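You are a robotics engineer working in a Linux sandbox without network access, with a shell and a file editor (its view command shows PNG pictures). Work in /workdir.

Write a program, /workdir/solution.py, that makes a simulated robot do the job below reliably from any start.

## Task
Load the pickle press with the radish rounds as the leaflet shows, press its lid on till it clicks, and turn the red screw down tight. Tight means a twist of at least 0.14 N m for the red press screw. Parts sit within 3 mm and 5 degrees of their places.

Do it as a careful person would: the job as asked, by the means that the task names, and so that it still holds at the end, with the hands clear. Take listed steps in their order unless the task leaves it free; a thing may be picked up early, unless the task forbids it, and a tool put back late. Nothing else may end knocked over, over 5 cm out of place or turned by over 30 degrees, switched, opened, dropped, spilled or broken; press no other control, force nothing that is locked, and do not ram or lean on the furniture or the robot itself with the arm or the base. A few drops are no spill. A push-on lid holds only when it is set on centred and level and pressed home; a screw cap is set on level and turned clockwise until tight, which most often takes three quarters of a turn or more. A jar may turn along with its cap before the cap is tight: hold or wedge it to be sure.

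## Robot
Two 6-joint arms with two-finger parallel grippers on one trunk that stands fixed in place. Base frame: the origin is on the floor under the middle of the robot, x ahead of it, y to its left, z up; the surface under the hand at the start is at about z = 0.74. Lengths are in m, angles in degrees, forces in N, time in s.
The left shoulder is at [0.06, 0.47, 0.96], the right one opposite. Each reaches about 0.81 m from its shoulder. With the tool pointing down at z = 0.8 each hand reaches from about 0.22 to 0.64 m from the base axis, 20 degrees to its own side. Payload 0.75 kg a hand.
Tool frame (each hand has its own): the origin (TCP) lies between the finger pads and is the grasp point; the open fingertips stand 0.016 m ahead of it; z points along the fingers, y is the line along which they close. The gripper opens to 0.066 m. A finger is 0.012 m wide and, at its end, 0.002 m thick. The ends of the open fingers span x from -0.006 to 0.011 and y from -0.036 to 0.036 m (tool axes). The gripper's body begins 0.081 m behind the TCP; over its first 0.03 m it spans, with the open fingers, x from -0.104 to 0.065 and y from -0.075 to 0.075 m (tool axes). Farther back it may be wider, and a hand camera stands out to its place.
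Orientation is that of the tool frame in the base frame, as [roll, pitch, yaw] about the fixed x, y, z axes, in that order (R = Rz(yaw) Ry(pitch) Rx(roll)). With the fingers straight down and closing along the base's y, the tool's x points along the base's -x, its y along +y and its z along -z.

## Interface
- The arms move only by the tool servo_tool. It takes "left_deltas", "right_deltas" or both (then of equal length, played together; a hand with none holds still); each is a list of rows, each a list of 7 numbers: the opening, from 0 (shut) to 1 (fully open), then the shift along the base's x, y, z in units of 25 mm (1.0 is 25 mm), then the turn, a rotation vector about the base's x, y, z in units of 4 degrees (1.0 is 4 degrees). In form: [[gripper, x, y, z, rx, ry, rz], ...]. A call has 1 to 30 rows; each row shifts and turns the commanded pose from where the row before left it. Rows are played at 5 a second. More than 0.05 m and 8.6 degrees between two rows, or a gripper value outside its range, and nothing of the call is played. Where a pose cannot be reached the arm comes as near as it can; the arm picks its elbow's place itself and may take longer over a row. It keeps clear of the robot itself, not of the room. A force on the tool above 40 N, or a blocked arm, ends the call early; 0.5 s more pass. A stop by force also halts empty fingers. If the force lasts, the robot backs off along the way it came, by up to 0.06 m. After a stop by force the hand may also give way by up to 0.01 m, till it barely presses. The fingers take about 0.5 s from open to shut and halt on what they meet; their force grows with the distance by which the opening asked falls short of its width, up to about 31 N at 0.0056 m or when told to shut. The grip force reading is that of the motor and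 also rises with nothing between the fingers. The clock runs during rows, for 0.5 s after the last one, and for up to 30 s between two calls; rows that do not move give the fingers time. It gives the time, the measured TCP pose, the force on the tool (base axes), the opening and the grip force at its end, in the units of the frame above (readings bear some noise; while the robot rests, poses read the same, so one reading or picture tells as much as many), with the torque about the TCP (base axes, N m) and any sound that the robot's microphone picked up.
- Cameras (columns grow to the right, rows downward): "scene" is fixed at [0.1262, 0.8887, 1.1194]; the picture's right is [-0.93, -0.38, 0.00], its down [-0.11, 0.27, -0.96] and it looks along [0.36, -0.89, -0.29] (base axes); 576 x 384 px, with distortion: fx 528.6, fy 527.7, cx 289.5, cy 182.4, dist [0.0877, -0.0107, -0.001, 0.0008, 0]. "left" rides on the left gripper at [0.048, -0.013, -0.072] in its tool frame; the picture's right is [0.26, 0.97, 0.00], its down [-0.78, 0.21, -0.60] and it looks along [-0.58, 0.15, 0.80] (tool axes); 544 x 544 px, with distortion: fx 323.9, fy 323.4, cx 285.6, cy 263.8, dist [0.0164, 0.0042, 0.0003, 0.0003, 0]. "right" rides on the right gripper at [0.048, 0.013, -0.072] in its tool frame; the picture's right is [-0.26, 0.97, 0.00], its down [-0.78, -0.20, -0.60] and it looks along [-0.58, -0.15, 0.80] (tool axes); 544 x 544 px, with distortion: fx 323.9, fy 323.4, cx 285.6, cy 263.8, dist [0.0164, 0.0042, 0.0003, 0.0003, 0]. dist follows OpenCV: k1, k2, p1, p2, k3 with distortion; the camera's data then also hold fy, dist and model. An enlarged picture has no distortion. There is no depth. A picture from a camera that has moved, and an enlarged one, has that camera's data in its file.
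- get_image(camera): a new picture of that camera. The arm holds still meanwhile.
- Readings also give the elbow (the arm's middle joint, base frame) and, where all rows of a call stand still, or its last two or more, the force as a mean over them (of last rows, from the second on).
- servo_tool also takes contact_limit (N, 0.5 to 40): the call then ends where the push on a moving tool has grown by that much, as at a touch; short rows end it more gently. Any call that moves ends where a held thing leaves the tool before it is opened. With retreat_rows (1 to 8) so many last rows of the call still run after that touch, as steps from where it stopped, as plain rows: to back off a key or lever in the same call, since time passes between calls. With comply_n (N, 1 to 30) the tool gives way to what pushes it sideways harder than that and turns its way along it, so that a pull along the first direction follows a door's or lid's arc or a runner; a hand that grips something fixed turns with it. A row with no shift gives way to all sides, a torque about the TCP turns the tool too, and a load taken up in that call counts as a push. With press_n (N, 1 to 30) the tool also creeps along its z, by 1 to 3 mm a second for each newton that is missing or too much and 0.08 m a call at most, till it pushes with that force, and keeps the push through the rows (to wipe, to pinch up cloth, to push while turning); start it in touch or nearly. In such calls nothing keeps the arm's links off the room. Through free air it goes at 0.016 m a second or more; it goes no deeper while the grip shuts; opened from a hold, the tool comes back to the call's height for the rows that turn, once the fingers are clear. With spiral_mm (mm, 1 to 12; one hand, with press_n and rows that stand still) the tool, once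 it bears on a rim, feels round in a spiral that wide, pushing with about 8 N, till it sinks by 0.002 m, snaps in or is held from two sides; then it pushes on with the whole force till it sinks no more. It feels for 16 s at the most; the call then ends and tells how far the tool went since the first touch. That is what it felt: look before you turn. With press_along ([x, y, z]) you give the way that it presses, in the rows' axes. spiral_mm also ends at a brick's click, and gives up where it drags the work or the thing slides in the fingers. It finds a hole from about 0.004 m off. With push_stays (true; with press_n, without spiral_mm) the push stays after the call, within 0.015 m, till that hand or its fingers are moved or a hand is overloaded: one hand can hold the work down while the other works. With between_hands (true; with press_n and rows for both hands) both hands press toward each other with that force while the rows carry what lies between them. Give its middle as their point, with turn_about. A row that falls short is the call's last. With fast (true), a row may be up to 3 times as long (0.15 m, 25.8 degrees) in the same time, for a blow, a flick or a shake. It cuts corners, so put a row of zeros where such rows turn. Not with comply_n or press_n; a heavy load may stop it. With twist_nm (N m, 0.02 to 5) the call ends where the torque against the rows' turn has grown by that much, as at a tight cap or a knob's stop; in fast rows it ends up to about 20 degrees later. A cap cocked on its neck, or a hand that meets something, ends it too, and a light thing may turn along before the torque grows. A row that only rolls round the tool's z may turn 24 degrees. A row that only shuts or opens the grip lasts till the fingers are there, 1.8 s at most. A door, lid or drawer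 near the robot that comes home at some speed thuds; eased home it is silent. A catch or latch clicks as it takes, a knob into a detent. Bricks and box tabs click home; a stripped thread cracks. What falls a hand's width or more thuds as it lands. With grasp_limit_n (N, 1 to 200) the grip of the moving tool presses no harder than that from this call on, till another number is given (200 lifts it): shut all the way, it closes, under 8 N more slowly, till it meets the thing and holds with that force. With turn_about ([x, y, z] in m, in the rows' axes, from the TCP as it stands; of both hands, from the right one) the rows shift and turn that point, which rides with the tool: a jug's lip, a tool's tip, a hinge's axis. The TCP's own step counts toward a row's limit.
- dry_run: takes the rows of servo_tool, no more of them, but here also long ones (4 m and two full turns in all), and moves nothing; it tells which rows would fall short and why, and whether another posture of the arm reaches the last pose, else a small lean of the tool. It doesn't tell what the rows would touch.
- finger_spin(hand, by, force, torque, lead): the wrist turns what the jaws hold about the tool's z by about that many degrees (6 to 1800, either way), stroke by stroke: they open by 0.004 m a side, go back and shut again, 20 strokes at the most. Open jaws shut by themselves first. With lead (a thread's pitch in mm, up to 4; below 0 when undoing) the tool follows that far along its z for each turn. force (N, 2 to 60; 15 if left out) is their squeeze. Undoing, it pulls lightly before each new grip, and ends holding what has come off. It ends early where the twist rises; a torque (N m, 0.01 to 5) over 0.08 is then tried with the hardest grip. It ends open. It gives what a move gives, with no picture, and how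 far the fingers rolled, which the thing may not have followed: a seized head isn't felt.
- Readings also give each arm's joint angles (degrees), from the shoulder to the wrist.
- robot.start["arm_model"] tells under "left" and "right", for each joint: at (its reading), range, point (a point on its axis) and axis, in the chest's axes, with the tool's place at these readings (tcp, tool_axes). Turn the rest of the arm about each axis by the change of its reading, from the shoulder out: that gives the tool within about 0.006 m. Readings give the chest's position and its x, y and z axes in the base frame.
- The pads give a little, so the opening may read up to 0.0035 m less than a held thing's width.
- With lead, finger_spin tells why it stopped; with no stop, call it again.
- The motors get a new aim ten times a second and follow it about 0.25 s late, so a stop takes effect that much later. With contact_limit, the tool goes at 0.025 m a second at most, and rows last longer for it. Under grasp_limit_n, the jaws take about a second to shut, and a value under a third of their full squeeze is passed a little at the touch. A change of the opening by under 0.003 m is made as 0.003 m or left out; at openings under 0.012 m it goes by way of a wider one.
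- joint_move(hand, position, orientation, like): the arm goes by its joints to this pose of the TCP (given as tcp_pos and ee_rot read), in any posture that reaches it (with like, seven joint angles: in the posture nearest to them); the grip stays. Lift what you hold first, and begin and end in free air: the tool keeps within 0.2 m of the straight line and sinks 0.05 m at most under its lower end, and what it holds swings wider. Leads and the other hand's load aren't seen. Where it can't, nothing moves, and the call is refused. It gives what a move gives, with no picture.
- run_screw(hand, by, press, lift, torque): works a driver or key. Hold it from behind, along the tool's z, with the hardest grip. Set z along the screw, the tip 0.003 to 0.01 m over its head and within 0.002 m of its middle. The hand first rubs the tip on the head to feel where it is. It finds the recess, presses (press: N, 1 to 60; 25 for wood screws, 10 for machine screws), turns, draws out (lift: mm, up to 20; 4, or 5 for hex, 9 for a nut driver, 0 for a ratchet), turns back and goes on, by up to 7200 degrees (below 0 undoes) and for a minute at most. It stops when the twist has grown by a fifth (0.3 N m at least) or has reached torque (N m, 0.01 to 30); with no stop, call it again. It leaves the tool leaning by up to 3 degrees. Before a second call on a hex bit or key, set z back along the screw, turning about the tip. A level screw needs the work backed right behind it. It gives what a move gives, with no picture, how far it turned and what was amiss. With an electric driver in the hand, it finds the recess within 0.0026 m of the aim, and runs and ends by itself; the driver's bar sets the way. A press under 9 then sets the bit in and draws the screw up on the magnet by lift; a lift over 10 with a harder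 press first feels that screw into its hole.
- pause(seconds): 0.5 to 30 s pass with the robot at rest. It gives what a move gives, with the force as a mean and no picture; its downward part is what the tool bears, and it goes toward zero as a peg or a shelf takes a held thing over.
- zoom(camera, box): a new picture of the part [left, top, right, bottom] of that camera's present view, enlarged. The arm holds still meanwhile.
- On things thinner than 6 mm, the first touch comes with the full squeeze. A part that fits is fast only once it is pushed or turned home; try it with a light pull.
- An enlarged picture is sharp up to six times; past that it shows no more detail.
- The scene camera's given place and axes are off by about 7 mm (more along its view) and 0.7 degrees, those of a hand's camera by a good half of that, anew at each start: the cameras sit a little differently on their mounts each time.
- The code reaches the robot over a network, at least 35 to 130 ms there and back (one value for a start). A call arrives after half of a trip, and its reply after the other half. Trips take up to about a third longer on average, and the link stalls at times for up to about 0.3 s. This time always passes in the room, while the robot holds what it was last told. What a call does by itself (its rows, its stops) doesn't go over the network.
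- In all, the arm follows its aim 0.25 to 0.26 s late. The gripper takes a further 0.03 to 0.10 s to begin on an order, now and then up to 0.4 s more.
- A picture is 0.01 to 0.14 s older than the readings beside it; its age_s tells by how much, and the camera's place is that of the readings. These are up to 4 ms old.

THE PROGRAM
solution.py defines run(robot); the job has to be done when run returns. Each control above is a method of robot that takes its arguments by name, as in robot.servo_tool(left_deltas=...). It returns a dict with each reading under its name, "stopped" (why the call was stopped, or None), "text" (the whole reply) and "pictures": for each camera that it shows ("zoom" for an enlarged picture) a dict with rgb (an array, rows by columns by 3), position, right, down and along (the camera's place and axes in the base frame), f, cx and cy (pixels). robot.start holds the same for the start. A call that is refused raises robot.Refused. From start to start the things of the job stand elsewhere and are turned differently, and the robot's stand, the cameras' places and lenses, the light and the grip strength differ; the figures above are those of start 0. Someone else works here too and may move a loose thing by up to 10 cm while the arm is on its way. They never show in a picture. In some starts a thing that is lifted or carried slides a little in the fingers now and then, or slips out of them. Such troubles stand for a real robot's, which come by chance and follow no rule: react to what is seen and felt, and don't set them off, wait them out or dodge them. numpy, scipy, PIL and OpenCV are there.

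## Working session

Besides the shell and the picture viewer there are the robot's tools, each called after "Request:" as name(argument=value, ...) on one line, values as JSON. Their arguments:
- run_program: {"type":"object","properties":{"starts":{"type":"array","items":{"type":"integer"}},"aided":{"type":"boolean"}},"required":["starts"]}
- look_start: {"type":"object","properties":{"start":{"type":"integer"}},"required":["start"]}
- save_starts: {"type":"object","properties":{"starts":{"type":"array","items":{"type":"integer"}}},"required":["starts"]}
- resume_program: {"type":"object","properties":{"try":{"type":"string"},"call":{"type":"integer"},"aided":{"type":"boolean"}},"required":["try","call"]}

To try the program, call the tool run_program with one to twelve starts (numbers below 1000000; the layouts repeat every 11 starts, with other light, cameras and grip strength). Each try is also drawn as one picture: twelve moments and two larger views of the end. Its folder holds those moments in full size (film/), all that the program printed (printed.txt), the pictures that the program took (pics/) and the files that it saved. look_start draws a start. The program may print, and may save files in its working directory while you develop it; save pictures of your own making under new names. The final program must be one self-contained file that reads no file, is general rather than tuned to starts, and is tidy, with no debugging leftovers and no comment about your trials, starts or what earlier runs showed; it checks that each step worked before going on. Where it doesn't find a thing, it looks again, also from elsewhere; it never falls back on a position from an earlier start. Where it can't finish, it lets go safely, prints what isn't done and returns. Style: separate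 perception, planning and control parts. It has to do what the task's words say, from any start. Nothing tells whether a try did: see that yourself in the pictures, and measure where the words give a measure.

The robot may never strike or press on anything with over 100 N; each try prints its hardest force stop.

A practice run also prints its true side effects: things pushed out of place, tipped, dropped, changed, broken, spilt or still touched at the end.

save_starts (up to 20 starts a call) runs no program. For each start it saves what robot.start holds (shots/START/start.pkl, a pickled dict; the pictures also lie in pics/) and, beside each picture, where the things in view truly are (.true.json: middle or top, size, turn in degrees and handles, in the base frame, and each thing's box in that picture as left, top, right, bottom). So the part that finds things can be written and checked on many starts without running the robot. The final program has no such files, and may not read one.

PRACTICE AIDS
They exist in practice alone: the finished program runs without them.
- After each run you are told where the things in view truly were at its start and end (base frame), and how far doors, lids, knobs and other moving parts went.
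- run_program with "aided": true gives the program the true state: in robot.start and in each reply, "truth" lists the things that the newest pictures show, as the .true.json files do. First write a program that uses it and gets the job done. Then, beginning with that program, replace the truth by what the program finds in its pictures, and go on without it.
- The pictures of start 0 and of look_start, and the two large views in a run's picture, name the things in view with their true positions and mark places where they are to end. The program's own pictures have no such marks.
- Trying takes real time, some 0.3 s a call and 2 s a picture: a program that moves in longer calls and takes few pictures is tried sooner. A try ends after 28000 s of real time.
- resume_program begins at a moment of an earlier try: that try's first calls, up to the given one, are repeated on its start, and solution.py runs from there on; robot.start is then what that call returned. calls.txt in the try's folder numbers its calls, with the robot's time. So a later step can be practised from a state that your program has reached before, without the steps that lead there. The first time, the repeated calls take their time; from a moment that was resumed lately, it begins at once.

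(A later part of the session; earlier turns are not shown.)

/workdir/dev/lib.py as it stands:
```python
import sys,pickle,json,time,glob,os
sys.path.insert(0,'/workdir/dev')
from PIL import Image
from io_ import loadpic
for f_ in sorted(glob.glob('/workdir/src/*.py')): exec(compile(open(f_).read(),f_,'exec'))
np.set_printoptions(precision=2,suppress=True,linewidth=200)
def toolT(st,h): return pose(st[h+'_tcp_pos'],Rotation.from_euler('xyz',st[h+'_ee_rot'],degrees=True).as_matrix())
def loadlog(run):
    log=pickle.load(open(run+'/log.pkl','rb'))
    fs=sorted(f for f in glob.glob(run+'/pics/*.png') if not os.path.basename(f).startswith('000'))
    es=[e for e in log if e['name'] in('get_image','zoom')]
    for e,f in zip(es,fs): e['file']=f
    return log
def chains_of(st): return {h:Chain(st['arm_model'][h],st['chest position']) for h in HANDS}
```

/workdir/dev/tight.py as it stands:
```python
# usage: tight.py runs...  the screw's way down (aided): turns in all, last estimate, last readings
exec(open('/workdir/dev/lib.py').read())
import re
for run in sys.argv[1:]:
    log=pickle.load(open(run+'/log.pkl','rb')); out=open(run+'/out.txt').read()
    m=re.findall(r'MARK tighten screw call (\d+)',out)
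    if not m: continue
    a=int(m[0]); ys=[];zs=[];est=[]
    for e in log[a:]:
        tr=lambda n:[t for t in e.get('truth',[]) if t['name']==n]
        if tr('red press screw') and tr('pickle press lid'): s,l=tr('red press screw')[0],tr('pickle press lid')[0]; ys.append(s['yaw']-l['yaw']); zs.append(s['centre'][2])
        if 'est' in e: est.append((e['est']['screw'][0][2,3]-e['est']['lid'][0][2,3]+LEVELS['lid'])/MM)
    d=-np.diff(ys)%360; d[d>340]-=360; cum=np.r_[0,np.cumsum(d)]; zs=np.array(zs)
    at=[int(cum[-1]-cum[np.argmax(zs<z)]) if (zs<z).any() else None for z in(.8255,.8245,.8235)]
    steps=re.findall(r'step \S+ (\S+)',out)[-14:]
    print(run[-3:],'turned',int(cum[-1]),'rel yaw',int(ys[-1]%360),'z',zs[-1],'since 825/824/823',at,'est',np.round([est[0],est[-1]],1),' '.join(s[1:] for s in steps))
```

Request:
run_program(starts=[233,234,235,236,237,238,239,240,241,242,243], aided=true)

```text
start 233: the program ran to its end; ended at 1295 s after 640 calls; force stops 0; side effects: none; picture: runs/057_start233/film.png
truly, at the start (base frame, m): pickle press tub middle [0.454, -0.046, 0.773], turned -84.0 degrees; drain rack middle [0.29, -0.053, 0.753], turned -90.0 degrees; pressure plate middle [0.303, 0.091, 0.751], turned 165.0 degrees; radish round middle [0.288, -0.162, 0.759], turned -91.0 degrees; radish round middle [0.358, -0.181, 0.759], turned -21.0 degrees; radish round middle [0.426, -0.164, 0.759], turned -91.0 degrees; radish round middle [0.606, -0.184, 0.751], turned 175.0 degrees; pickle press lid middle [0.458, 0.105, 0.757], turned -96.0 degrees; red press screw middle [0.611, -0.1, 0.761], turned -22.0 degrees; blue guest cup middle [0.423, -0.28, 0.773], turned -90.0 degrees; wooden saucer middle [0.523, -0.28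, 0.746], turned -90.0 degrees; tea ball middle [0.353, -0.28, 0.751], turned -90.0 degrees; pink napkin middle [0.367, -0.48, 0.746], its own corners [[0.253, -0.389, 0.744], [0.266, -0.633, 0.753], [0.369, -0.406, 0.745], [0.502, -0.374, 0.744]], 66% lying open; blue cup lid middle [0.62, -0.31, 0.755], turned -90.0 degrees; steel tea infuser middle [0.283, -0.28, 0.762], turned -90.0 degrees; radish dish middle [0.392, -0.164, 0.744], turned -91.0 degrees
truly, at the end (base frame, m): pickle press tub middle [0.456, -0.043, 0.773], turned -86.0 degrees; drain rack middle [0.458, -0.044, 0.756], turned -86.0 degrees; pressure plate middle [0.458, -0.043, 0.783], turned 94.0 degrees; radish round middle [0.428, -0.017, 0.761], turned 165.0 degrees; radish round middle [0.431, -0.074, 0.761], turned -130.0 degrees; radish round middle [0.483, -0.014, 0.761], turned -170.0 degrees; pickle press lid middle [0.456, -0.043, 0.816], turned -177.0 degrees; red press screw middle [0.456, -0.043, 0.823], turned 50.0 degrees; steel tea infuser middle [0.283, -0.28, 0.762], turned -90.0 degrees; pink napkin middle [0.367, -0.48, 0.746], its own corners [[0.253, -0.389, 0.744], [0.266, -0.633, 0.753], [0.369, -0.406, 0.745], [0.502, -0.374, 0.744]], 66% lying open; tea ball middle [0.353, -0.28, 0.751], turned -90.0 degrees; blue guest cup middle [0.423, -0.28, 0.773], turned -90.0 degrees; radish dish middle [0.392, -0.164, 0.744], turned -91.0 degrees; wooden saucer middle [0.523, -0.28, 0.746], turned -90.0 degrees; blue cup lid middle [0.62, -0.31, 0.755], turned -90.0 degrees
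the fingers couldn't close on the rack; trying again
the radish 4 slipped out of the fingers; trying again
the radish 4 slipped out of the fingers; trying again
the radish 1 slipped out of the fingers; trying again
The press is loaded, its lid has clicked and the screw is ti

start 234: the program ran to its end; ended at 1120 s after 554 calls; force stops 0; side effects: none; picture: runs/057_start234/film.png
truly, at the start (base frame, m): pickle press tub middle [0.449, 0.044, 0.773], turned -88.0 degrees; drain rack middle [0.298, 0.035, 0.753], turned -81.0 degrees; pressure plate middle [0.304, 0.199, 0.751], turned 167.0 degrees; radish round middle [0.273, -0.114, 0.757], turned 139.0 degrees; radish round middle [0.367, -0.078, 0.759], turned -88.0 degrees; radish round middle [0.529, -0.056, 0.759], turned 107.0 degrees; radish round middle [0.608, 0.203, 0.751], turned -8.0 degrees; pickle press lid middle [0.453, 0.193, 0.757], turned -90.0 degrees; red press screw middle [0.638, 0.07, 0.761], turned -177.0 degrees; steel tea infuser middle [0.283, -0.18, 0.762], turned -90.0 degrees; tea ball middle [0.353, -0.18, 0.751], turned -90.0 degrees; radish dish middle [0.401, -0.076, 0.744], turned -88.0 degrees; blue guest cup middle [0.423, -0.18, 0.773], turned -90.0 degrees; wooden saucer middle [0.523, -0.18, 0.746], turned -90.0 degrees; screw holder middle [0.565, 0.12, 0.755], turned -90.0 degrees; pink napkin middle [0.367, -0.38, 0.746], its own corners [[0.253, -0.289, 0.744], [0.266, -0.533, 0.753], [0.369, -0.306, 0.745], [0.502, -0.274, 0.744]], 66% lying open
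truly, at the end (base frame, m): pickle press tub middle [0.445, 0.046, 0.773], turned -91.0 degrees; drain rack middle [0.446, 0.045, 0.756], turned -91.0 degrees; pressure plate middle [0.445, 0.046, 0.783], turned 89.0 degrees; radish round middle [0.473, 0.018, 0.761], turned -150.0 degrees; radish round middle [0.417, 0.074, 0.761], turned -86.0 degrees; radish round middle [0.417, 0.018, 0.761], turned -76.0 degrees; pickle press lid middle [0.445, 0.046, 0.816], turned -91.0 degrees; red press screw middle [0.445, 0.046, 0.823], turned 59.0 degrees; pink napkin middle [0.367, -0.38, 0.746], its own corners [[0.253, -0.289, 0.744], [0.266, -0.533, 0.753], [0.369, -0.306, 0.745], [0.502, -0.274, 0.744]], 66% lying open; steel tea infuser middle [0.283, -0.18, 0.762], turned -90.0 degrees; tea ball middle [0.353, -0.18, 0.751], turned -90.0 degrees; blue guest cup middle [0.423, -0.18, 0.773], turned -90.0 degrees; wooden saucer middle [0.523, -0.18, 0.746], turned -90.0 degrees
The press is loaded, its lid has clicked and the screw is ti

start 235: the program ran to its end; ended at 1060 s after 575 calls; force stops 0; side effects: none; picture: runs/057_start235/film.png
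truly, at the start (base frame, m): pickle press tub middle [0.453, -0.055, 0.773], turned -90.0 degrees; drain rack middle [0.314, -0.051, 0.753], turned -95.0 degrees; pressure plate middle [0.401, 0.082, 0.751], turned -4.0 degrees; radish round middle [0.281, -0.158, 0.759], turned -94.0 degrees; radish round middle [0.35, -0.162, 0.759], turned -94.0 degrees; radish round middle [0.465, -0.19, 0.759], turned -97.0 degrees; radish round middle [0.613, -0.119, 0.751], turned 125.0 degrees; pickle press lid middle [0.593, 0.125, 0.757], turned 176.0 degrees; red press screw middle [0.622, -0.21, 0.761], turned -108.0 degrees; blue guest cup middle [0.423, -0.28, 0.773], turned -90.0 degrees; tea ball middle [0.353, -0.28, 0.751], turned -90.0 degrees; steel tea infuser middle [0.283, -0.28, 0.762], turned -90.0 degrees; screw holder middle [0.565, 0.02, 0.755], turned -90.0 degrees; radish dish middle [0.384, -0.164, 0.744], turned -94.0 degrees; wooden saucer middle [0.523, -0.28, 0.746], turned -90.0 degrees; pink napkin middle [0.367, -0.48, 0.746], its own corners [[0.253, -0.389, 0.744], [0.266, -0.633, 0.753], [0.369, -0.406, 0.745], [0.502, -0.374, 0.744]], 66% lying open
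truly, at the end (base frame, m): pickle press tub middle [0.453, -0.054, 0.773], turned -93.0 degrees; drain rack middle [0.454, -0.053, 0.756], turned -93.0 degrees; pressure plate middle [0.455, -0.055, 0.783], turned -3.0 degrees; radish round middle [0.427, -0.024, 0.761], turned -98.0 degrees; radish round middle [0.424, -0.081, 0.761], turned 158.0 degrees; radish round middle [0.481, -0.083, 0.761], turned 88.0 degrees; pickle press lid middle [0.453, -0.054, 0.816], turned 177.0 degrees; red press screw middle [0.453, -0.054, 0.823], turned 57.0 degrees; steel tea infuser middle [0.283, -0.28, 0.762], turned -90.0 degrees; pink napkin middle [0.367, -0.48, 0.746], its own corners [[0.253, -0.389, 0.744], [0.266, -0.633, 0.753], [0.369, -0.406, 0.745], [0.502, -0.374, 0.744]], 66% lying open; tea ball middle [0.353, -0.28, 0.751], turned -90.0 degrees; blue guest cup middle [0.423, -0.28, 0.773], turned -90.0 degrees; radish dish middle [0.384, -0.164, 0.744], turned -94.0 degrees; wooden saucer middle [0.523, -0.28, 0.746], turned -90.0 degrees; blue cup lid middle [0.62, -0.31, 0.755], turned -90.0 degrees
The press is loaded, its lid has clicked and the screw is ti

start 236: the program ran to its end; ended at 1239 s after 636 calls; force stops 0; side effects: none; picture: runs/057_start236/film.png
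truly, at the start (base frame, m): pickle press tub middle [0.453, -0.055, 0.773], turned -90.0 degrees; drain rack middle [0.312, -0.057, 0.753], turned -80.0 degrees; pressure plate middle [0.297, 0.082, 0.751], turned -99.0 degrees; radish round middle [0.317, -0.179, 0.759], turned 179.0 degrees; radish round middle [0.383, -0.182, 0.759], turned -9.0 degrees; radish round middle [0.56, -0.09, 0.751], turned 122.0 degrees; radish round middle [0.582, -0.16, 0.751], turned 82.0 degrees; pickle press lid middle [0.442, 0.088, 0.757], turned -92.0 degrees; red press screw middle [0.558, -0.029, 0.761], turned -121.0 degrees; radish dish middle [0.378, -0.178, 0.744], turned -84.0 degrees; steel tea infuser middle [0.283, -0.28, 0.762], turned -90.0 degrees; tea ball middle [0.353, -0.28, 0.751], turned -90.0 degrees; blue guest cup middle [0.423, -0.28, 0.773], turned -90.0 degrees; screw holder middle [0.565, 0.02, 0.755], turned -90.0 degrees; wooden saucer middle [0.523, -0.28, 0.746], turned -90.0 degrees; pink napkin middle [0.367, -0.48, 0.746], its own corners [[0.253, -0.389, 0.744], [0.266, -0.633, 0.753], [0.369, -0.406, 0.745], [0.502, -0.374, 0.744]], 66% lying open
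truly, at the end (base frame, m): pickle press tub middle [0.449, -0.056, 0.773], turned -91.0 degrees; drain rack middle [0.448, -0.056, 0.756], turned -91.0 degrees; pressure plate middle [0.45, -0.056, 0.783], turned 180.0 degrees; radish round middle [0.42, -0.084, 0.761], turned 60.0 degrees; radish round middle [0.42, -0.027, 0.761], turned -4.0 degrees; radish round middle [0.477, -0.029, 0.761], turned 137.0 degrees; pickle press lid middle [0.449, -0.056, 0.816], turned 179.0 degrees; red press screw middle [0.449, -0.056, 0.823], turned -1.0 degrees; steel tea infuser middle [0.283, -0.28, 0.762], turned -90.0 degrees; pink napkin middle [0.367, -0.48, 0.746], its own corners [[0.253, -0.389, 0.744], [0.266, -0.633, 0.753], [0.369, -0.406, 0.745], [0.502, -0.374, 0.744]], 66% lying open; tea ball middle [0.353, -0.28, 0.751], turned -90.0 degrees; blue guest cup middle [0.423, -0.28, 0.773], turned -90.0 degrees; radish dish middle [0.378, -0.178, 0.744], turned -84.0 degrees; wooden saucer middle [0.523, -0.28, 0.746], turned -90.0 degrees
The press is loaded, its lid has clicked and the screw is ti

start 237: the program ran to its end; ended at 988 s after 506 calls; force stops 0; side effects: none; picture: runs/057_start237/film.png
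truly, at the start (base frame, m): pickle press tub middle [0.44, -0.047, 0.773], turned -91.0 degrees; drain rack middle [0.29, -0.039, 0.753], turned -90.0 degrees; pressure plate middle [0.313, 0.108, 0.751], turned -88.0 degrees; radish round middle [0.3, -0.215, 0.758], turned -3.0 degrees; radish round middle [0.354, -0.146, 0.757], turned 4.0 degrees; radish round middle [0.614, -0.054, 0.751], turned 176.0 degrees; radish round middle [0.606, -0.171, 0.751], turned -25.0 degrees; pickle press lid middle [0.453, 0.113, 0.757], turned -87.0 degrees; red press screw middle [0.423, -0.169, 0.769], turned -101.0 degrees; blue guest cup middle [0.423, -0.28, 0.773], turned -90.0 degrees; steel tea infuser middle [0.283, -0.28, 0.762], turned -90.0 degrees; tea ball middle [0.353, -0.28, 0.751], turned -90.0 degrees; radish dish middle [0.39, -0.177, 0.744], turned -86.0 degrees; screw holder middle [0.565, 0.02, 0.755], turned -90.0 degrees; wooden saucer middle [0.523, -0.28, 0.746], turned -90.0 degrees; pink napkin middle [0.367, -0.48, 0.746], its own corners [[0.253, -0.389, 0.744], [0.267, -0.633, 0.753], [0.369, -0.406, 0.745], [0.502, -0.374, 0.744]], 66% lying open
truly, at the end (base frame, m): pickle press tub middle [0.44, -0.047, 0.773], turned -93.0 degrees; drain rack middle [0.44, -0.047, 0.756], turned -92.0 degrees; pressure plate middle [0.44, -0.047, 0.783], turned 178.0 degrees; radish round middle [0.413, -0.018, 0.761], turned -50.0 degrees; radish round middle [0.468, -0.021, 0.761], turned -58.0 degrees; radish round middle [0.411, -0.073, 0.761], turned -68.0 degrees; pickle press lid middle [0.44, -0.047, 0.816], turned 177.0 degrees; red press screw middle [0.44, -0.047, 0.823], turned 178.0 degrees; steel tea infuser middle [0.283, -0.28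, 0.762], turned -90.0 degrees; pink napkin middle [0.367, -0.48, 0.746], its own corners [[0.253, -0.389, 0.744], [0.267, -0.633, 0.753], [0.369, -0.406, 0.745], [0.502, -0.374, 0.744]], 66% lying open; tea ball middle [0.353, -0.28, 0.751], turned -90.0 degrees; blue guest cup middle [0.423, -0.28, 0.773], turned -90.0 degrees; radish dish middle [0.39, -0.177, 0.744], turned -86.0 degrees; wooden saucer middle [0.523, -0.28, 0.746], turned -90.0 degrees; blue cup lid middle [0.62, -0.31, 0.755], turned -90.0 degrees
The press is loaded, its lid has clicked and the screw is ti

start 238: the program ran to its end; ended at 1063 s after 534 calls; force stops 0; side effects: none; picture: runs/057_start238/film.png
truly, at the start (base frame, m): pickle press tub middle [0.49, -0.1, 0.773], turned -6.0 degrees; drain rack middle [0.349, -0.101, 0.753], turned 11.0 degrees; pressure plate middle [0.37, 0.044, 0.751], turned -92.0 degrees; radish round middle [0.352, -0.22, 0.759], turned -94.0 degrees; radish round middle [0.421, -0.225, 0.759], turned -94.0 degrees; radish round middle [0.676, -0.217, 0.751], turned 157.0 degrees; radish round middle [0.558, -0.22, 0.759], turned -1.0 degrees; pickle press lid middle [0.5, 0.053, 0.757], turned -89.0 degrees; red press screw middle [0.645, -0.137, 0.761], turned -4.0 degrees; steel tea infuser middle [0.333, -0.33, 0.762], turned -90.0 degrees; tea ball middle [0.403, -0.33, 0.751], turned -90.0 degrees; blue guest cup middle [0.473, -0.33, 0.773], turned -90.0 degrees; radish dish middle [0.455, -0.228, 0.744], turned -94.0 degrees; wooden saucer middle [0.573, -0.33, 0.746], turned -90.0 degrees; pink napkin middle [0.417, -0.53, 0.746], its own corners [[0.303, -0.439, 0.744], [0.316, -0.683, 0.753], [0.419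, -0.456, 0.745], [0.552, -0.424, 0.744]], 66% lying open; screw holder middle [0.615, -0.03, 0.755], turned -90.0 degrees
truly, at the end (base frame, m): pickle press tub middle [0.49, -0.101, 0.773], turned -7.0 degrees; drain rack middle [0.489, -0.102, 0.756], turned -7.0 degrees; pressure plate middle [0.488, -0.1, 0.783], turned 174.0 degrees; radish round middle [0.514, -0.133, 0.761], turned 16.0 degrees; radish round middle [0.52, -0.078, 0.761], turned -102.0 degrees; radish round middle [0.465, -0.07, 0.761], turned -134.0 degrees; radish round middle [0.459, -0.126, 0.761], turned -1.0 degrees; pickle press lid middle [0.49, -0.101, 0.816], turned -6.0 degrees; red press screw middle [0.49, -0.101, 0.823], turned 54.0 degrees; steel tea infuser middle [0.333, -0.33, 0.762], turned -90.0 degrees; tea ball middle [0.403, -0.33, 0.751], turned -90.0 degrees; pink napkin middle [0.417, -0.53, 0.746], its own corners [[0.303, -0.439, 0.744], [0.316, -0.683, 0.753], [0.419, -0.456, 0.745], [0.552, -0.424, 0.744]], 66% lying open; blue guest cup middle [0.473, -0.33, 0.773], turned -90.0 degrees; radish dish middle [0.455, -0.228, 0.744], turned -94.0 degrees; wooden saucer middle [0.573, -0.33, 0.746], turned -90.0 degrees
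The press is loaded, its lid has clicked and the screw is ti

start 239: the program ran to its end; ended at 1170 s after 591 calls; force stops 0; side effects: none; picture: runs/057_start239/film.png
truly, at the start (base frame, m): pickle press tub middle [0.461, 0.049, 0.773], turned -90.0 degrees; drain rack middle [0.295, 0.044, 0.753], turned -83.0 degrees; pressure plate middle [0.313, 0.212, 0.751], turned -91.0 degrees; radish round middle [0.288, -0.072, 0.759], turned 30.0 degrees; radish round middle [0.462, -0.094, 0.759], turned 118.0 degrees; radish round middle [0.631, 0.167, 0.751], turned 95.0 degrees; radish round middle [0.551, -0.09, 0.759], turned -164.0 degrees; pickle press lid middle [0.445, 0.214, 0.757], turned -92.0 degrees; red press screw middle [0.634, 0.083, 0.761], turned -145.0 degrees; steel tea infuser middle [0.283, -0.18, 0.762], turned -90.0 degrees; tea ball middle [0.353, -0.18, 0.751], turned -90.0 degrees; blue guest cup middle [0.423, -0.18, 0.773], turned -90.0 degrees; radish dish middle [0.423, -0.072, 0.744], turned -95.0 degrees; screw holder middle [0.565, 0.12, 0.755], turned -90.0 degrees; wooden saucer middle [0.523, -0.18, 0.746], turned -90.0 degrees; pink napkin middle [0.367, -0.38, 0.746], its own corners [[0.253, -0.289, 0.744], [0.266, -0.533, 0.753], [0.369, -0.306, 0.745], [0.502, -0.274, 0.744]], 66% lying open
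truly, at the end (base frame, m): pickle press tub middle [0.453, 0.036, 0.773], turned -72.0 degrees; drain rack middle [0.453, 0.035, 0.756], turned -72.0 degrees; pressure plate middle [0.452, 0.034, 0.783], turned 18.0 degrees; radish round middle [0.436, 0.0, 0.761], turned 169.0 degrees; radish round middle [0.418, 0.052, 0.761], turned 48.0 degrees; radish round middle [0.487, 0.017, 0.761], turned 111.0 degrees; pickle press lid middle [0.453, 0.036, 0.816], turned -72.0 degrees; red press screw middle [0.453, 0.036, 0.823], turned 138.0 degrees; pink napkin middle [0.367, -0.38, 0.746], its own corners [[0.253, -0.289, 0.744], [0.266, -0.533, 0.753], [0.369, -0.306, 0.745], [0.502, -0.274, 0.744]], 66% lying open; steel tea infuser middle [0.283, -0.18, 0.762], turned -90.0 degrees; tea ball middle [0.353, -0.18, 0.751], turned -90.0 degrees; blue guest cup middle [0.423, -0.18, 0.773], turned -90.0 degrees; wooden saucer middle [0.523, -0.18, 0.746], turned -90.0 degrees
the screw or the lid is not where it was; trying again
The press is loaded, its lid has clicked and the screw is ti

start 240: the program ran to its end; ended at 975 s after 522 calls; force stops 0; side effects: none; picture: runs/057_start240/film.png
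truly, at the start (base frame, m): pickle press tub middle [0.454, 0.149, 0.773], turned -90.0 degrees; drain rack middle [0.305, 0.178, 0.753], turned -85.0 degrees; pressure plate middle [0.294, 0.315, 0.751], turned -96.0 degrees; radish round middle [0.308, 0.049, 0.759], turned 173.0 degrees; radish round middle [0.382, -0.003, 0.756], turned 103.0 degrees; radish round middle [0.626, 0.146, 0.751], turned -80.0 degrees; radish round middle [0.602, 0.052, 0.751], turned -97.0 degrees; pickle press lid middle [0.448, 0.297, 0.757], turned -94.0 degrees; red press screw middle [0.506, 0.034, 0.769], turned 161.0 degrees; steel tea infuser middle [0.283, -0.08, 0.762], turned -90.0 degrees; tea ball middle [0.353, -0.08, 0.751], turned -90.0 degrees; blue guest cup middle [0.423, -0.08, 0.773], turned -90.0 degrees; radish dish middle [0.401, 0.032, 0.744], turned -92.0 degrees; wooden saucer middle [0.523, -0.08, 0.746], turned -90.0 degrees; screw holder middle [0.565, 0.22, 0.755], turned -90.0 degrees; pink napkin middle [0.367, -0.28, 0.746], its own corners [[0.253, -0.189, 0.744], [0.266, -0.433, 0.753], [0.369, -0.206, 0.745], [0.502, -0.174, 0.744]], 66% lying open
truly, at the end (base frame, m): pickle press tub middle [0.457, 0.152, 0.773], turned -96.0 degrees; drain rack middle [0.457, 0.151, 0.756], turned -96.0 degrees; pressure plate middle [0.458, 0.151, 0.783], turned -96.0 degrees; radish round middle [0.433, 0.182, 0.761], turned 163.0 degrees; radish round middle [0.427, 0.126, 0.761], turned 174.0 degrees; radish round middle [0.487, 0.177, 0.761], turned -15.0 degrees; pickle press lid middle [0.457, 0.152, 0.816], turned 174.0 degrees; red press screw middle [0.457, 0.152, 0.823], turned -6.0 degrees; pink napkin middle [0.367, -0.28, 0.746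], its own corners [[0.253, -0.189, 0.744], [0.266, -0.433, 0.753], [0.369, -0.206, 0.745], [0.502, -0.174, 0.744]], 66% lying open; steel tea infuser middle [0.283, -0.08, 0.762], turned -90.0 degrees; tea ball middle [0.353, -0.08, 0.751], turned -90.0 degrees; screw holder middle [0.565, 0.22, 0.755], turned -90.0 degrees; blue guest cup middle [0.423, -0.08, 0.773], turned -90.0 degrees
The press is loaded, its lid has clicked and the screw is ti

start 241: the program ran to its end; ended at 1000 s after 487 calls; force stops 0; side effects: none; picture: runs/057_start241/film.png
truly, at the start (base frame, m): pickle press tub middle [0.453, 0.095, 0.773], turned -90.0 degrees; drain rack middle [0.303, 0.104, 0.753], turned -92.0 degrees; pressure plate middle [0.285, 0.246, 0.751], turned 162.0 degrees; radish round middle [0.287, -0.057, 0.758], turned 60.0 degrees; radish round middle [0.361, -0.025, 0.759], turned -90.0 degrees; radish round middle [0.614, 0.081, 0.751], turned -164.0 degrees; radish round middle [0.545, -0.036, 0.755], turned 153.0 degrees; pickle press lid middle [0.454, 0.246, 0.757], turned -85.0 degrees; red press screw middle [0.595, 0.273, 0.761], turned 59.0 degrees; radish dish middle [0.395, -0.025, 0.744], turned -90.0 degrees; steel tea infuser middle [0.283, -0.13, 0.762], turned -90.0 degrees; blue guest cup middle [0.423, -0.13, 0.773], turned -90.0 degrees; tea ball middle [0.353, -0.13, 0.751], turned -90.0 degrees; wooden saucer middle [0.523, -0.13, 0.746], turned -90.0 degrees; screw holder middle [0.565, 0.17, 0.755], turned -90.0 degrees; blue cup lid middle [0.62, -0.16, 0.755], turned -90.0 degrees
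truly, at the end (base frame, m): pickle press tub middle [0.451, 0.098, 0.773], turned -92.0 degrees; drain rack middle [0.452, 0.098, 0.756], turned -92.0 degrees; pressure plate middle [0.45, 0.099, 0.783], turned 88.0 degrees; radish round middle [0.48, 0.125, 0.761], turned -124.0 degrees; radish round middle [0.424, 0.127, 0.761], turned -157.0 degrees; pickle press lid middle [0.451, 0.098, 0.816], turned -92.0 degrees; red press screw middle [0.451, 0.098, 0.823], turned -3.0 degrees; pink napkin middle [0.367, -0.33, 0.746], its own corners [[0.253, -0.239, 0.744], [0.266, -0.483, 0.753], [0.369, -0.256, 0.745], [0.502, -0.224, 0.744]], 66% lying open; steel tea infuser middle [0.283, -0.13, 0.762], turned -90.0 degrees; tea ball middle [0.353, -0.13, 0.751], turned -90.0 degrees; blue guest cup middle [0.423, -0.13, 0.773], turned -90.0 degrees
The press is loaded, its lid has clicked and the screw is ti

start 242: the program ran to its end; ended at 1160 s after 566 calls; force stops 0; side effects: none; picture: runs/057_start242/film.png
truly, at the start (base frame, m): pickle press tub middle [0.442, 0.082, 0.773], turned -90.0 degrees; drain rack middle [0.31, 0.095, 0.753], turned -88.0 degrees; pressure plate middle [0.314, 0.222, 0.751], turned -88.0 degrees; radish round middle [0.35, -0.068, 0.755], turned -105.0 degrees; radish round middle [0.576, 0.023, 0.751], turned 79.0 degrees; radish round middle [0.408, -0.05, 0.759], turned -90.0 degrees; radish round middle [0.58, -0.048, 0.751], turned 79.0 degrees; pickle press lid middle [0.455, 0.261, 0.757], turned -86.0 degrees; red press screw middle [0.598, 0.239, 0.761], turned 84.0 degrees; steel tea infuser middle [0.283, -0.13, 0.762], turned -90.0 degrees; tea ball middle [0.353, -0.13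, 0.751], turned -90.0 degrees; radish dish middle [0.395, -0.025, 0.744], turned -90.0 degrees; blue guest cup middle [0.423, -0.13, 0.773], turned -90.0 degrees; wooden saucer middle [0.523, -0.13, 0.746], turned -90.0 degrees; screw holder middle [0.565, 0.17, 0.755], turned -90.0 degrees; pink napkin middle [0.367, -0.33, 0.746], its own corners [[0.253, -0.239, 0.744], [0.266, -0.483, 0.753], [0.369, -0.256, 0.745], [0.502, -0.224, 0.744]], 66% lying open
truly, at the end (base frame, m): pickle press tub middle [0.435, 0.083, 0.773], turned -93.0 degrees; drain rack middle [0.435, 0.083, 0.756], turned -93.0 degrees; pressure plate middle [0.435, 0.082, 0.783], turned -93.0 degrees; radish round middle [0.464, 0.111, 0.761], turned 169.0 degrees; radish round middle [0.408, 0.112, 0.761], turned -148.0 degrees; pickle press lid middle [0.435, 0.083, 0.816], turned 177.0 degrees; red press screw middle [0.435, 0.083, 0.823], turned -2.0 degrees; pink napkin middle [0.367, -0.33, 0.746], its own corners [[0.253, -0.239, 0.744], [0.266, -0.483, 0.753], [0.369, -0.256, 0.745], [0.502, -0.224, 0.744]], 66% lying open; steel tea infuser middle [0.283, -0.13, 0.762], turned -90.0 degrees; tea ball middle [0.353, -0.13, 0.751], turned -90.0 degrees; blue guest cup middle [0.423, -0.13, 0.773], turned -90.0 degrees
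The press is loaded, its lid has clicked and the screw is ti

start 243: the program ran to its end; ended at 1072 s after 536 calls; force stops 0; side effects: none; picture: runs/057_start243/film.png
truly, at the start (base frame, m): pickle press tub middle [0.446, -0.045, 0.773], turned -94.0 degrees; drain rack middle [0.291, -0.037, 0.753], turned -94.0 degrees; pressure plate middle [0.29, 0.115, 0.751], turned -91.0 degrees; radish round middle [0.269, -0.178, 0.757], turned -29.0 degrees; radish round middle [0.377, -0.164, 0.759], turned -92.0 degrees; radish round middle [0.479, -0.181, 0.759], turned 114.0 degrees; radish round middle [0.56, -0.192, 0.755], turned -51.0 degrees; pickle press lid middle [0.45, 0.114, 0.757], turned -79.0 degrees; red press screw middle [0.609, -0.101, 0.761], turned 30.0 degrees; steel tea infuser middle [0.283, -0.28, 0.762], turned -90.0 degrees; blue guest cup middle [0.423, -0.28, 0.773], turned -90.0 degrees; tea ball middle [0.353, -0.28, 0.751], turned -90.0 degrees; radish dish middle [0.412, -0.165, 0.744], turned -92.0 degrees; screw holder middle [0.565, 0.02, 0.755], turned -90.0 degrees; wooden saucer middle [0.523, -0.28, 0.746], turned -90.0 degrees; pink napkin middle [0.367, -0.48, 0.746], its own corners [[0.253, -0.389, 0.744], [0.267, -0.633, 0.753], [0.369, -0.406, 0.745], [0.502, -0.374, 0.744]], 66% lying open
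truly, at the end (base frame, m): pickle press tub middle [0.448, -0.044, 0.773], turned -97.0 degrees; drain rack middle [0.449, -0.043, 0.756], turned -97.0 degrees; pressure plate middle [0.447, -0.044, 0.783], turned -98.0 degrees; radish round middle [0.473, -0.076, 0.761], turned 123.0 degrees; radish round middle [0.416, -0.068, 0.761], turned 153.0 degrees; pickle press lid middle [0.448, -0.044, 0.816], turned -8.0 degrees; red press screw middle [0.448, -0.044, 0.823], turned -8.0 degrees; steel tea infuser middle [0.283, -0.28, 0.762], turned -90.0 degrees; pink napkin middle [0.367, -0.48, 0.746], its own corners [[0.253, -0.389, 0.744], [0.267, -0.633, 0.753], [0.369, -0.406, 0.745], [0.502, -0.374, 0.744]], 66% lying open; tea ball middle [0.353, -0.28, 0.751], turned -90.0 degrees; blue guest cup middle [0.423, -0.28, 0.773], turned -90.0 degrees; wooden saucer middle [0.523, -0.28, 0.746], turned -90.0 degrees; radish dish middle [0.412, -0.165, 0.744], turned -92.0 degrees
the left arm was stopped: left hand out of reach, approached
The press is loaded, its lid has clicked and the screw is ti
```

```bash
cd /workdir; export OMP_NUM_THREADS=1; python3 dev/fin.py runs/057_start2* 2>/dev/null; python3 dev/tight.py runs/057_start2* 2>&1 | cut -c1-160; for s in 239 243 233; do echo == $s; grep -B4 -A1 "PRINT" runs/057_start$s/out.txt | cut -c1-190 | head -40; done
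```

```text
233 early [1.3 1.7 1.5 0.7] late [1.1 1.9 1.6 0.8] from rack [0.6 1.2 0.2 0.8] shift [ 0.1 -0. ] rack [ 1.1 -1.1] [ 1.3 -0.7] drags 3
234 early [0.1 0.1 0.4 1.4] late [0.5 0.5 0.6 1.5] from rack [0.5 1.3 1.3 2.2] shift [-0.1  0.1] rack [ 1.  -0.1] [ 1.  -0.2] drags 5
235 early [0.4 1.  1.1 0.9] late [0.4 0.9 0.7 1.1] from rack [1.6 0.5 0.6 2.4] shift [ 0.  -0.4] rack [0.6 1. ] [0.8 1. ] drags 5
236 early [0.8 0.7 0.3 0.2] late [0.2 1.1 0.9 0.1] from rack [0.6 1.6 0.6 0.7] shift [-0.5  0.1] rack [0.  0.7] [-0.2  0.7] drags 3
237 early [0.2 0.7 0.1 1.3] late [0.4 0.8 0.2 1.5] from rack [0.4 0.9 0.3 1.6] shift [-0.1 -0. ] rack [ 0.4 -0.3] [ 0.1 -0.1] drags 3
238 early [0.7 1.  0.3 1.4] late [0.7 0.8 0.6 1.6] from rack [0.8 0.5 0.8 0.7] shift [-0.1 -0.1] rack [-0.  -0.7] [-0.2 -1. ] drags 4
239 early [1.6 1.1 1.8 0.9] late [1.6 0.9 1.7 1.2] from rack [0.9 1.1 0.6 0.2] shift [0.3 0.1] rack [ 0.3 -1.3] [ 0.5 -0.9] drags 5
240 early [0.9 1.  1.5 0.6] late [1.2 0.6 1.4 0.4] from rack [0.5 1.  0.9 1.5] shift [-0.1 -0.3] rack [ 1.  -0.9] [ 0.6 -0.8] drags 2
241 early [0.5 0.5 1.  0.1] late [0.4 0.8 1.  0.4] from rack [0.8 0.4 0.6 1.3] shift [-0.2 -0.4] rack [ 1.  -0.3] [ 1.  -0.6] drags 1
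242 early [1.7 0.8 1.1 1.1] late [0.9 1.5 0.8 1.3] from rack [0.7 1.6 0.6 1.5] shift [-1.1  0.2] rack [ 1.  -0.5] [ 0.  -0.3] drags 4
243 early [0.5 1.3 0.6 1.5] late [0.9 1.2 0.5 1.1] from rack [2.2 1.6 1.  0.3] shift [-0.2 -0.3] rack [1.3 1. ] [0.9 1.1] drags 2
233 turned 2174 rel yaw 227 z 0.823 since 825/824/823 [514, 314, 117] est [107.2  96.4] 0.02 0.02 0.02 .00 .03 .03 0.03 .24 .25 .24 .23 .23 .23 .38
234 turned 2160 rel yaw 150 z 0.823 since 825/824/823 [466, 294, 120] est [107.   96.4] .01 0.04 .00 .02 0.05 0.02 0.01 0.04 .00 0.01 0.01 .16 .23 .43
235 turned 2160 rel yaw 240 z 0.823 since 825/824/823 [503, 302, 106] est [107.   96.4] .00 .00 .02 0.01 .00 .00 0.02 .01 .03 0.02 .00 0.01 .02 .43
236 turned 2160 rel yaw 180 z 0.823 since 825/824/823 [500, 300, 104] est [106.5  96.4] .27 0.01 .18 .22 .18 .01 .12 .12 .09 0.02 .08 .06 0.05 .38
237 turned 2159 rel yaw 1 z 0.823 since 825/824/823 [506, 306, 111] est [107.1  96.5] .01 .00 .01 0.03 0.01 0.02 0.02 0.01 .00 0.01 0.04 .26 .27 .48
238 turned 2160 rel yaw 60 z 0.823 since 825/824/823 [504, 303, 107] est [107.2  96.4] 0.06 0.02 .02 0.01 0.03 .02 0.01 .00 .03 .02 .01 .28 .25 .44
239 turned 2880 rel yaw 210 z 0.823 since 825/824/823 [475, 269, 95] est [106.7  96.4] .00 .02 0.02 0.02 .01 .04 0.05 .00 .00 0.01 0.01 .02 .03 .37
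240 turned 2160 rel yaw 180 z 0.823 since 825/824/823 [481, 279, 84] est [106.9  96.5] .30 .21 .22 .26 .26 .23 .13 .14 .03 0.03 .05 .15 .01 .32
241 turned 2159 rel yaw 89 z 0.823 since 825/824/823 [473, 272, 76] est [107.1  96.6] 0.02 .04 .02 0.05 0.03 0.04 .01 .02 .20 .21 .21 .23 .21 .40
242 turned 2159 rel yaw 181 z 0.823 since 825/824/823 [474, 295, 120] est [107.1  96.3] .00 0.02 0.02 .00 0.05 0.02 .00 0.03 .00 0.03 .01 0.01 .21 .37
243 turned 2160 rel yaw 0 z 0.823 since 825/824/823 [449, 313, 103] est [106.8  96.5] .20 .23 .19 .23 .16 .21 .17 .22 .19 .21 .25 .17 .09 .34
== 239
[411]   stroke [ 0.3 -0.2] 0.0 153 0.0
    [417] left sees lid: False 6/102 s=7 [ 0.6  3.4  1.5  0.1  2.8 -3.6]
    [417] left sees screw: False 8/86 s=10 [ 6.1  2.   0.8  0.   2.1 -2.6]
    [417] left sees screw: True 90/92 s=6 [ 8.7 -5.  -4.1  0.3  1.9 -2.3]
PRINT the screw or the lid is not where it was; trying again
[417] LET_GO
--
      step 25.3 0.37
[582]   stroke [1.  2.1] 0.37 25 0.37
    [587] left sees lid: True 88/88 s=3 [-2.  -2.3 -1.8  0.  -0.6  0.7]
    [587] left sees screw: True 93/94 s=1 [-0.  -0.  -0.1  0.   1.1 -1.2]
PRINT The press is loaded, its lid has clicked and the screw is tight.
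[587] LET_GO
== 243
    [123] left sees radish 1: False 115/141 s=40 [ 1.6 -0.6 -3.6  8.7  0.   3.3]
    [123] left sees radish 1: True 130/130 s=4 [ 1.7 -0.3 -5.  11.5  4.5  1.8]
    [125] left sees radish 1: True 135/143 s=1 [ 0.5 -0.   0.7 -0.  -0.4  0.5]
  [126] servo_tool {'left hand out of reach, approached as far as the arm can': 'row 4 (row 4: joint 2 at its end (1 is at the shoulder); short by 0.008 m and 1.0 degrees)'}
PRINT the left arm was stopped: left hand out of reach, approached as far as the arm can; trying again
[126] LET_GO
--
      step -93.8 0.34
[526]   stroke [-1.8 -1.1] 0.34 -94 0.34
    [531] right sees lid: True 107/110 s=1 [ 0.7  1.1  0.9  0.1 -0.8  1.2]
    [531] right sees screw: True 92/94 s=1 [ 0.   0.  -0.1 -0.1  2.  -3.1]
PRINT The press is loaded, its lid has clicked and the screw is tight.
[531] LET_GO
== 233
    [19] right sees rack: True 148/151 s=13 [ 0.1  3.8  5.  -0.2  0.1  0. ]
    [19] right sees plate: True 47/47 s=10 [-0.1  2.2  2.4  0.2  0.  -0. ]
    [21] right sees rack: True 126/127 s=4 [-0.1  0.7  1.  -0.1  0.  -0. ]
[33]   follows False [ 1.5  3.4  5.6  0.6 -0.3  0. ]
PRINT the fingers couldn't close on the rack; trying again
[33] LET_GO
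--
[136]   follows True [ 0.5  1.3  1.   0.  -0.1 -0.1]
    [139] right sees radish 4: True 137/144 s=2 [-1.2  2.   0.3 -0.4 -1.2  1.5]
[139]   took 0.0379 [-1.1  0.7 -0.4 -0.3 -0.8  1.7]
  [140] servo_tool {'stopped': 'stopped in row 6 (right hand): the held thing left the tool; the commanded pose is now the measured one', 'stopped in row 6 (right hand)': 'the held thing lef
PRINT the radish 4 slipped out of the fingers; trying again
[141] LET_GO
--
    [147] right sees radish 4: True 134/136 s=3 [-0.9 -2.   2.1 -0.5  0.9  1.6]
    [149] right sees radish 4: True 140/146 s=2 [ 0.1  0.9  0.8 -0.3  0.1  0.2]
[152]   follows True [ 0.4 -0.   1.1 -0.2 -0.  -0.1]
  [154] servo_tool {'stopped': 'stopped in row 9 (right hand): the held thing left the tool; the commanded pose is now the measured one', 'stopped in row 9 (right hand)': 'the held thing lef
PRINT the radish 4 slipped out of the fingers; trying again
[155] LET_GO
--
[239]   follows True [ 0.3 -0.7 -0.5 -0.3  0.1 -0.2]
    [242] right sees radish 1: True 144/147 s=0 [-0.4 -0.2 -0.2  0.8 -0.3  1.5]
[242]   took 0.0379 [ 0.5  1.1 -0.2 -0.7 -0.6  1.3]
  [243] servo_tool {'stopped': 'stopped in row 6 (right hand): the held thing left the tool; the commanded pose is now the measured one', 'stopped in row 6 (right hand)': 'the held thing lef
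PRINT the radish 1 slipped out of the fingers; trying again
[244] LET_GO
--
      step -31.7 0.38
[630]   stroke [ 0.3 -0.9] 0.38 -32 0.38
    [635] right sees lid: True 113/113 s=1 [-1.8 -0.5 -0.3  0.  -0.7  0.8]
    [635] right sees screw: True 86/88 s=1 [ 0.   0.  -0.3 -0.   1.  -1.4]
PRINT The press is loaded, its lid has clicked and the screw is tight.
[635] LET_GO
```

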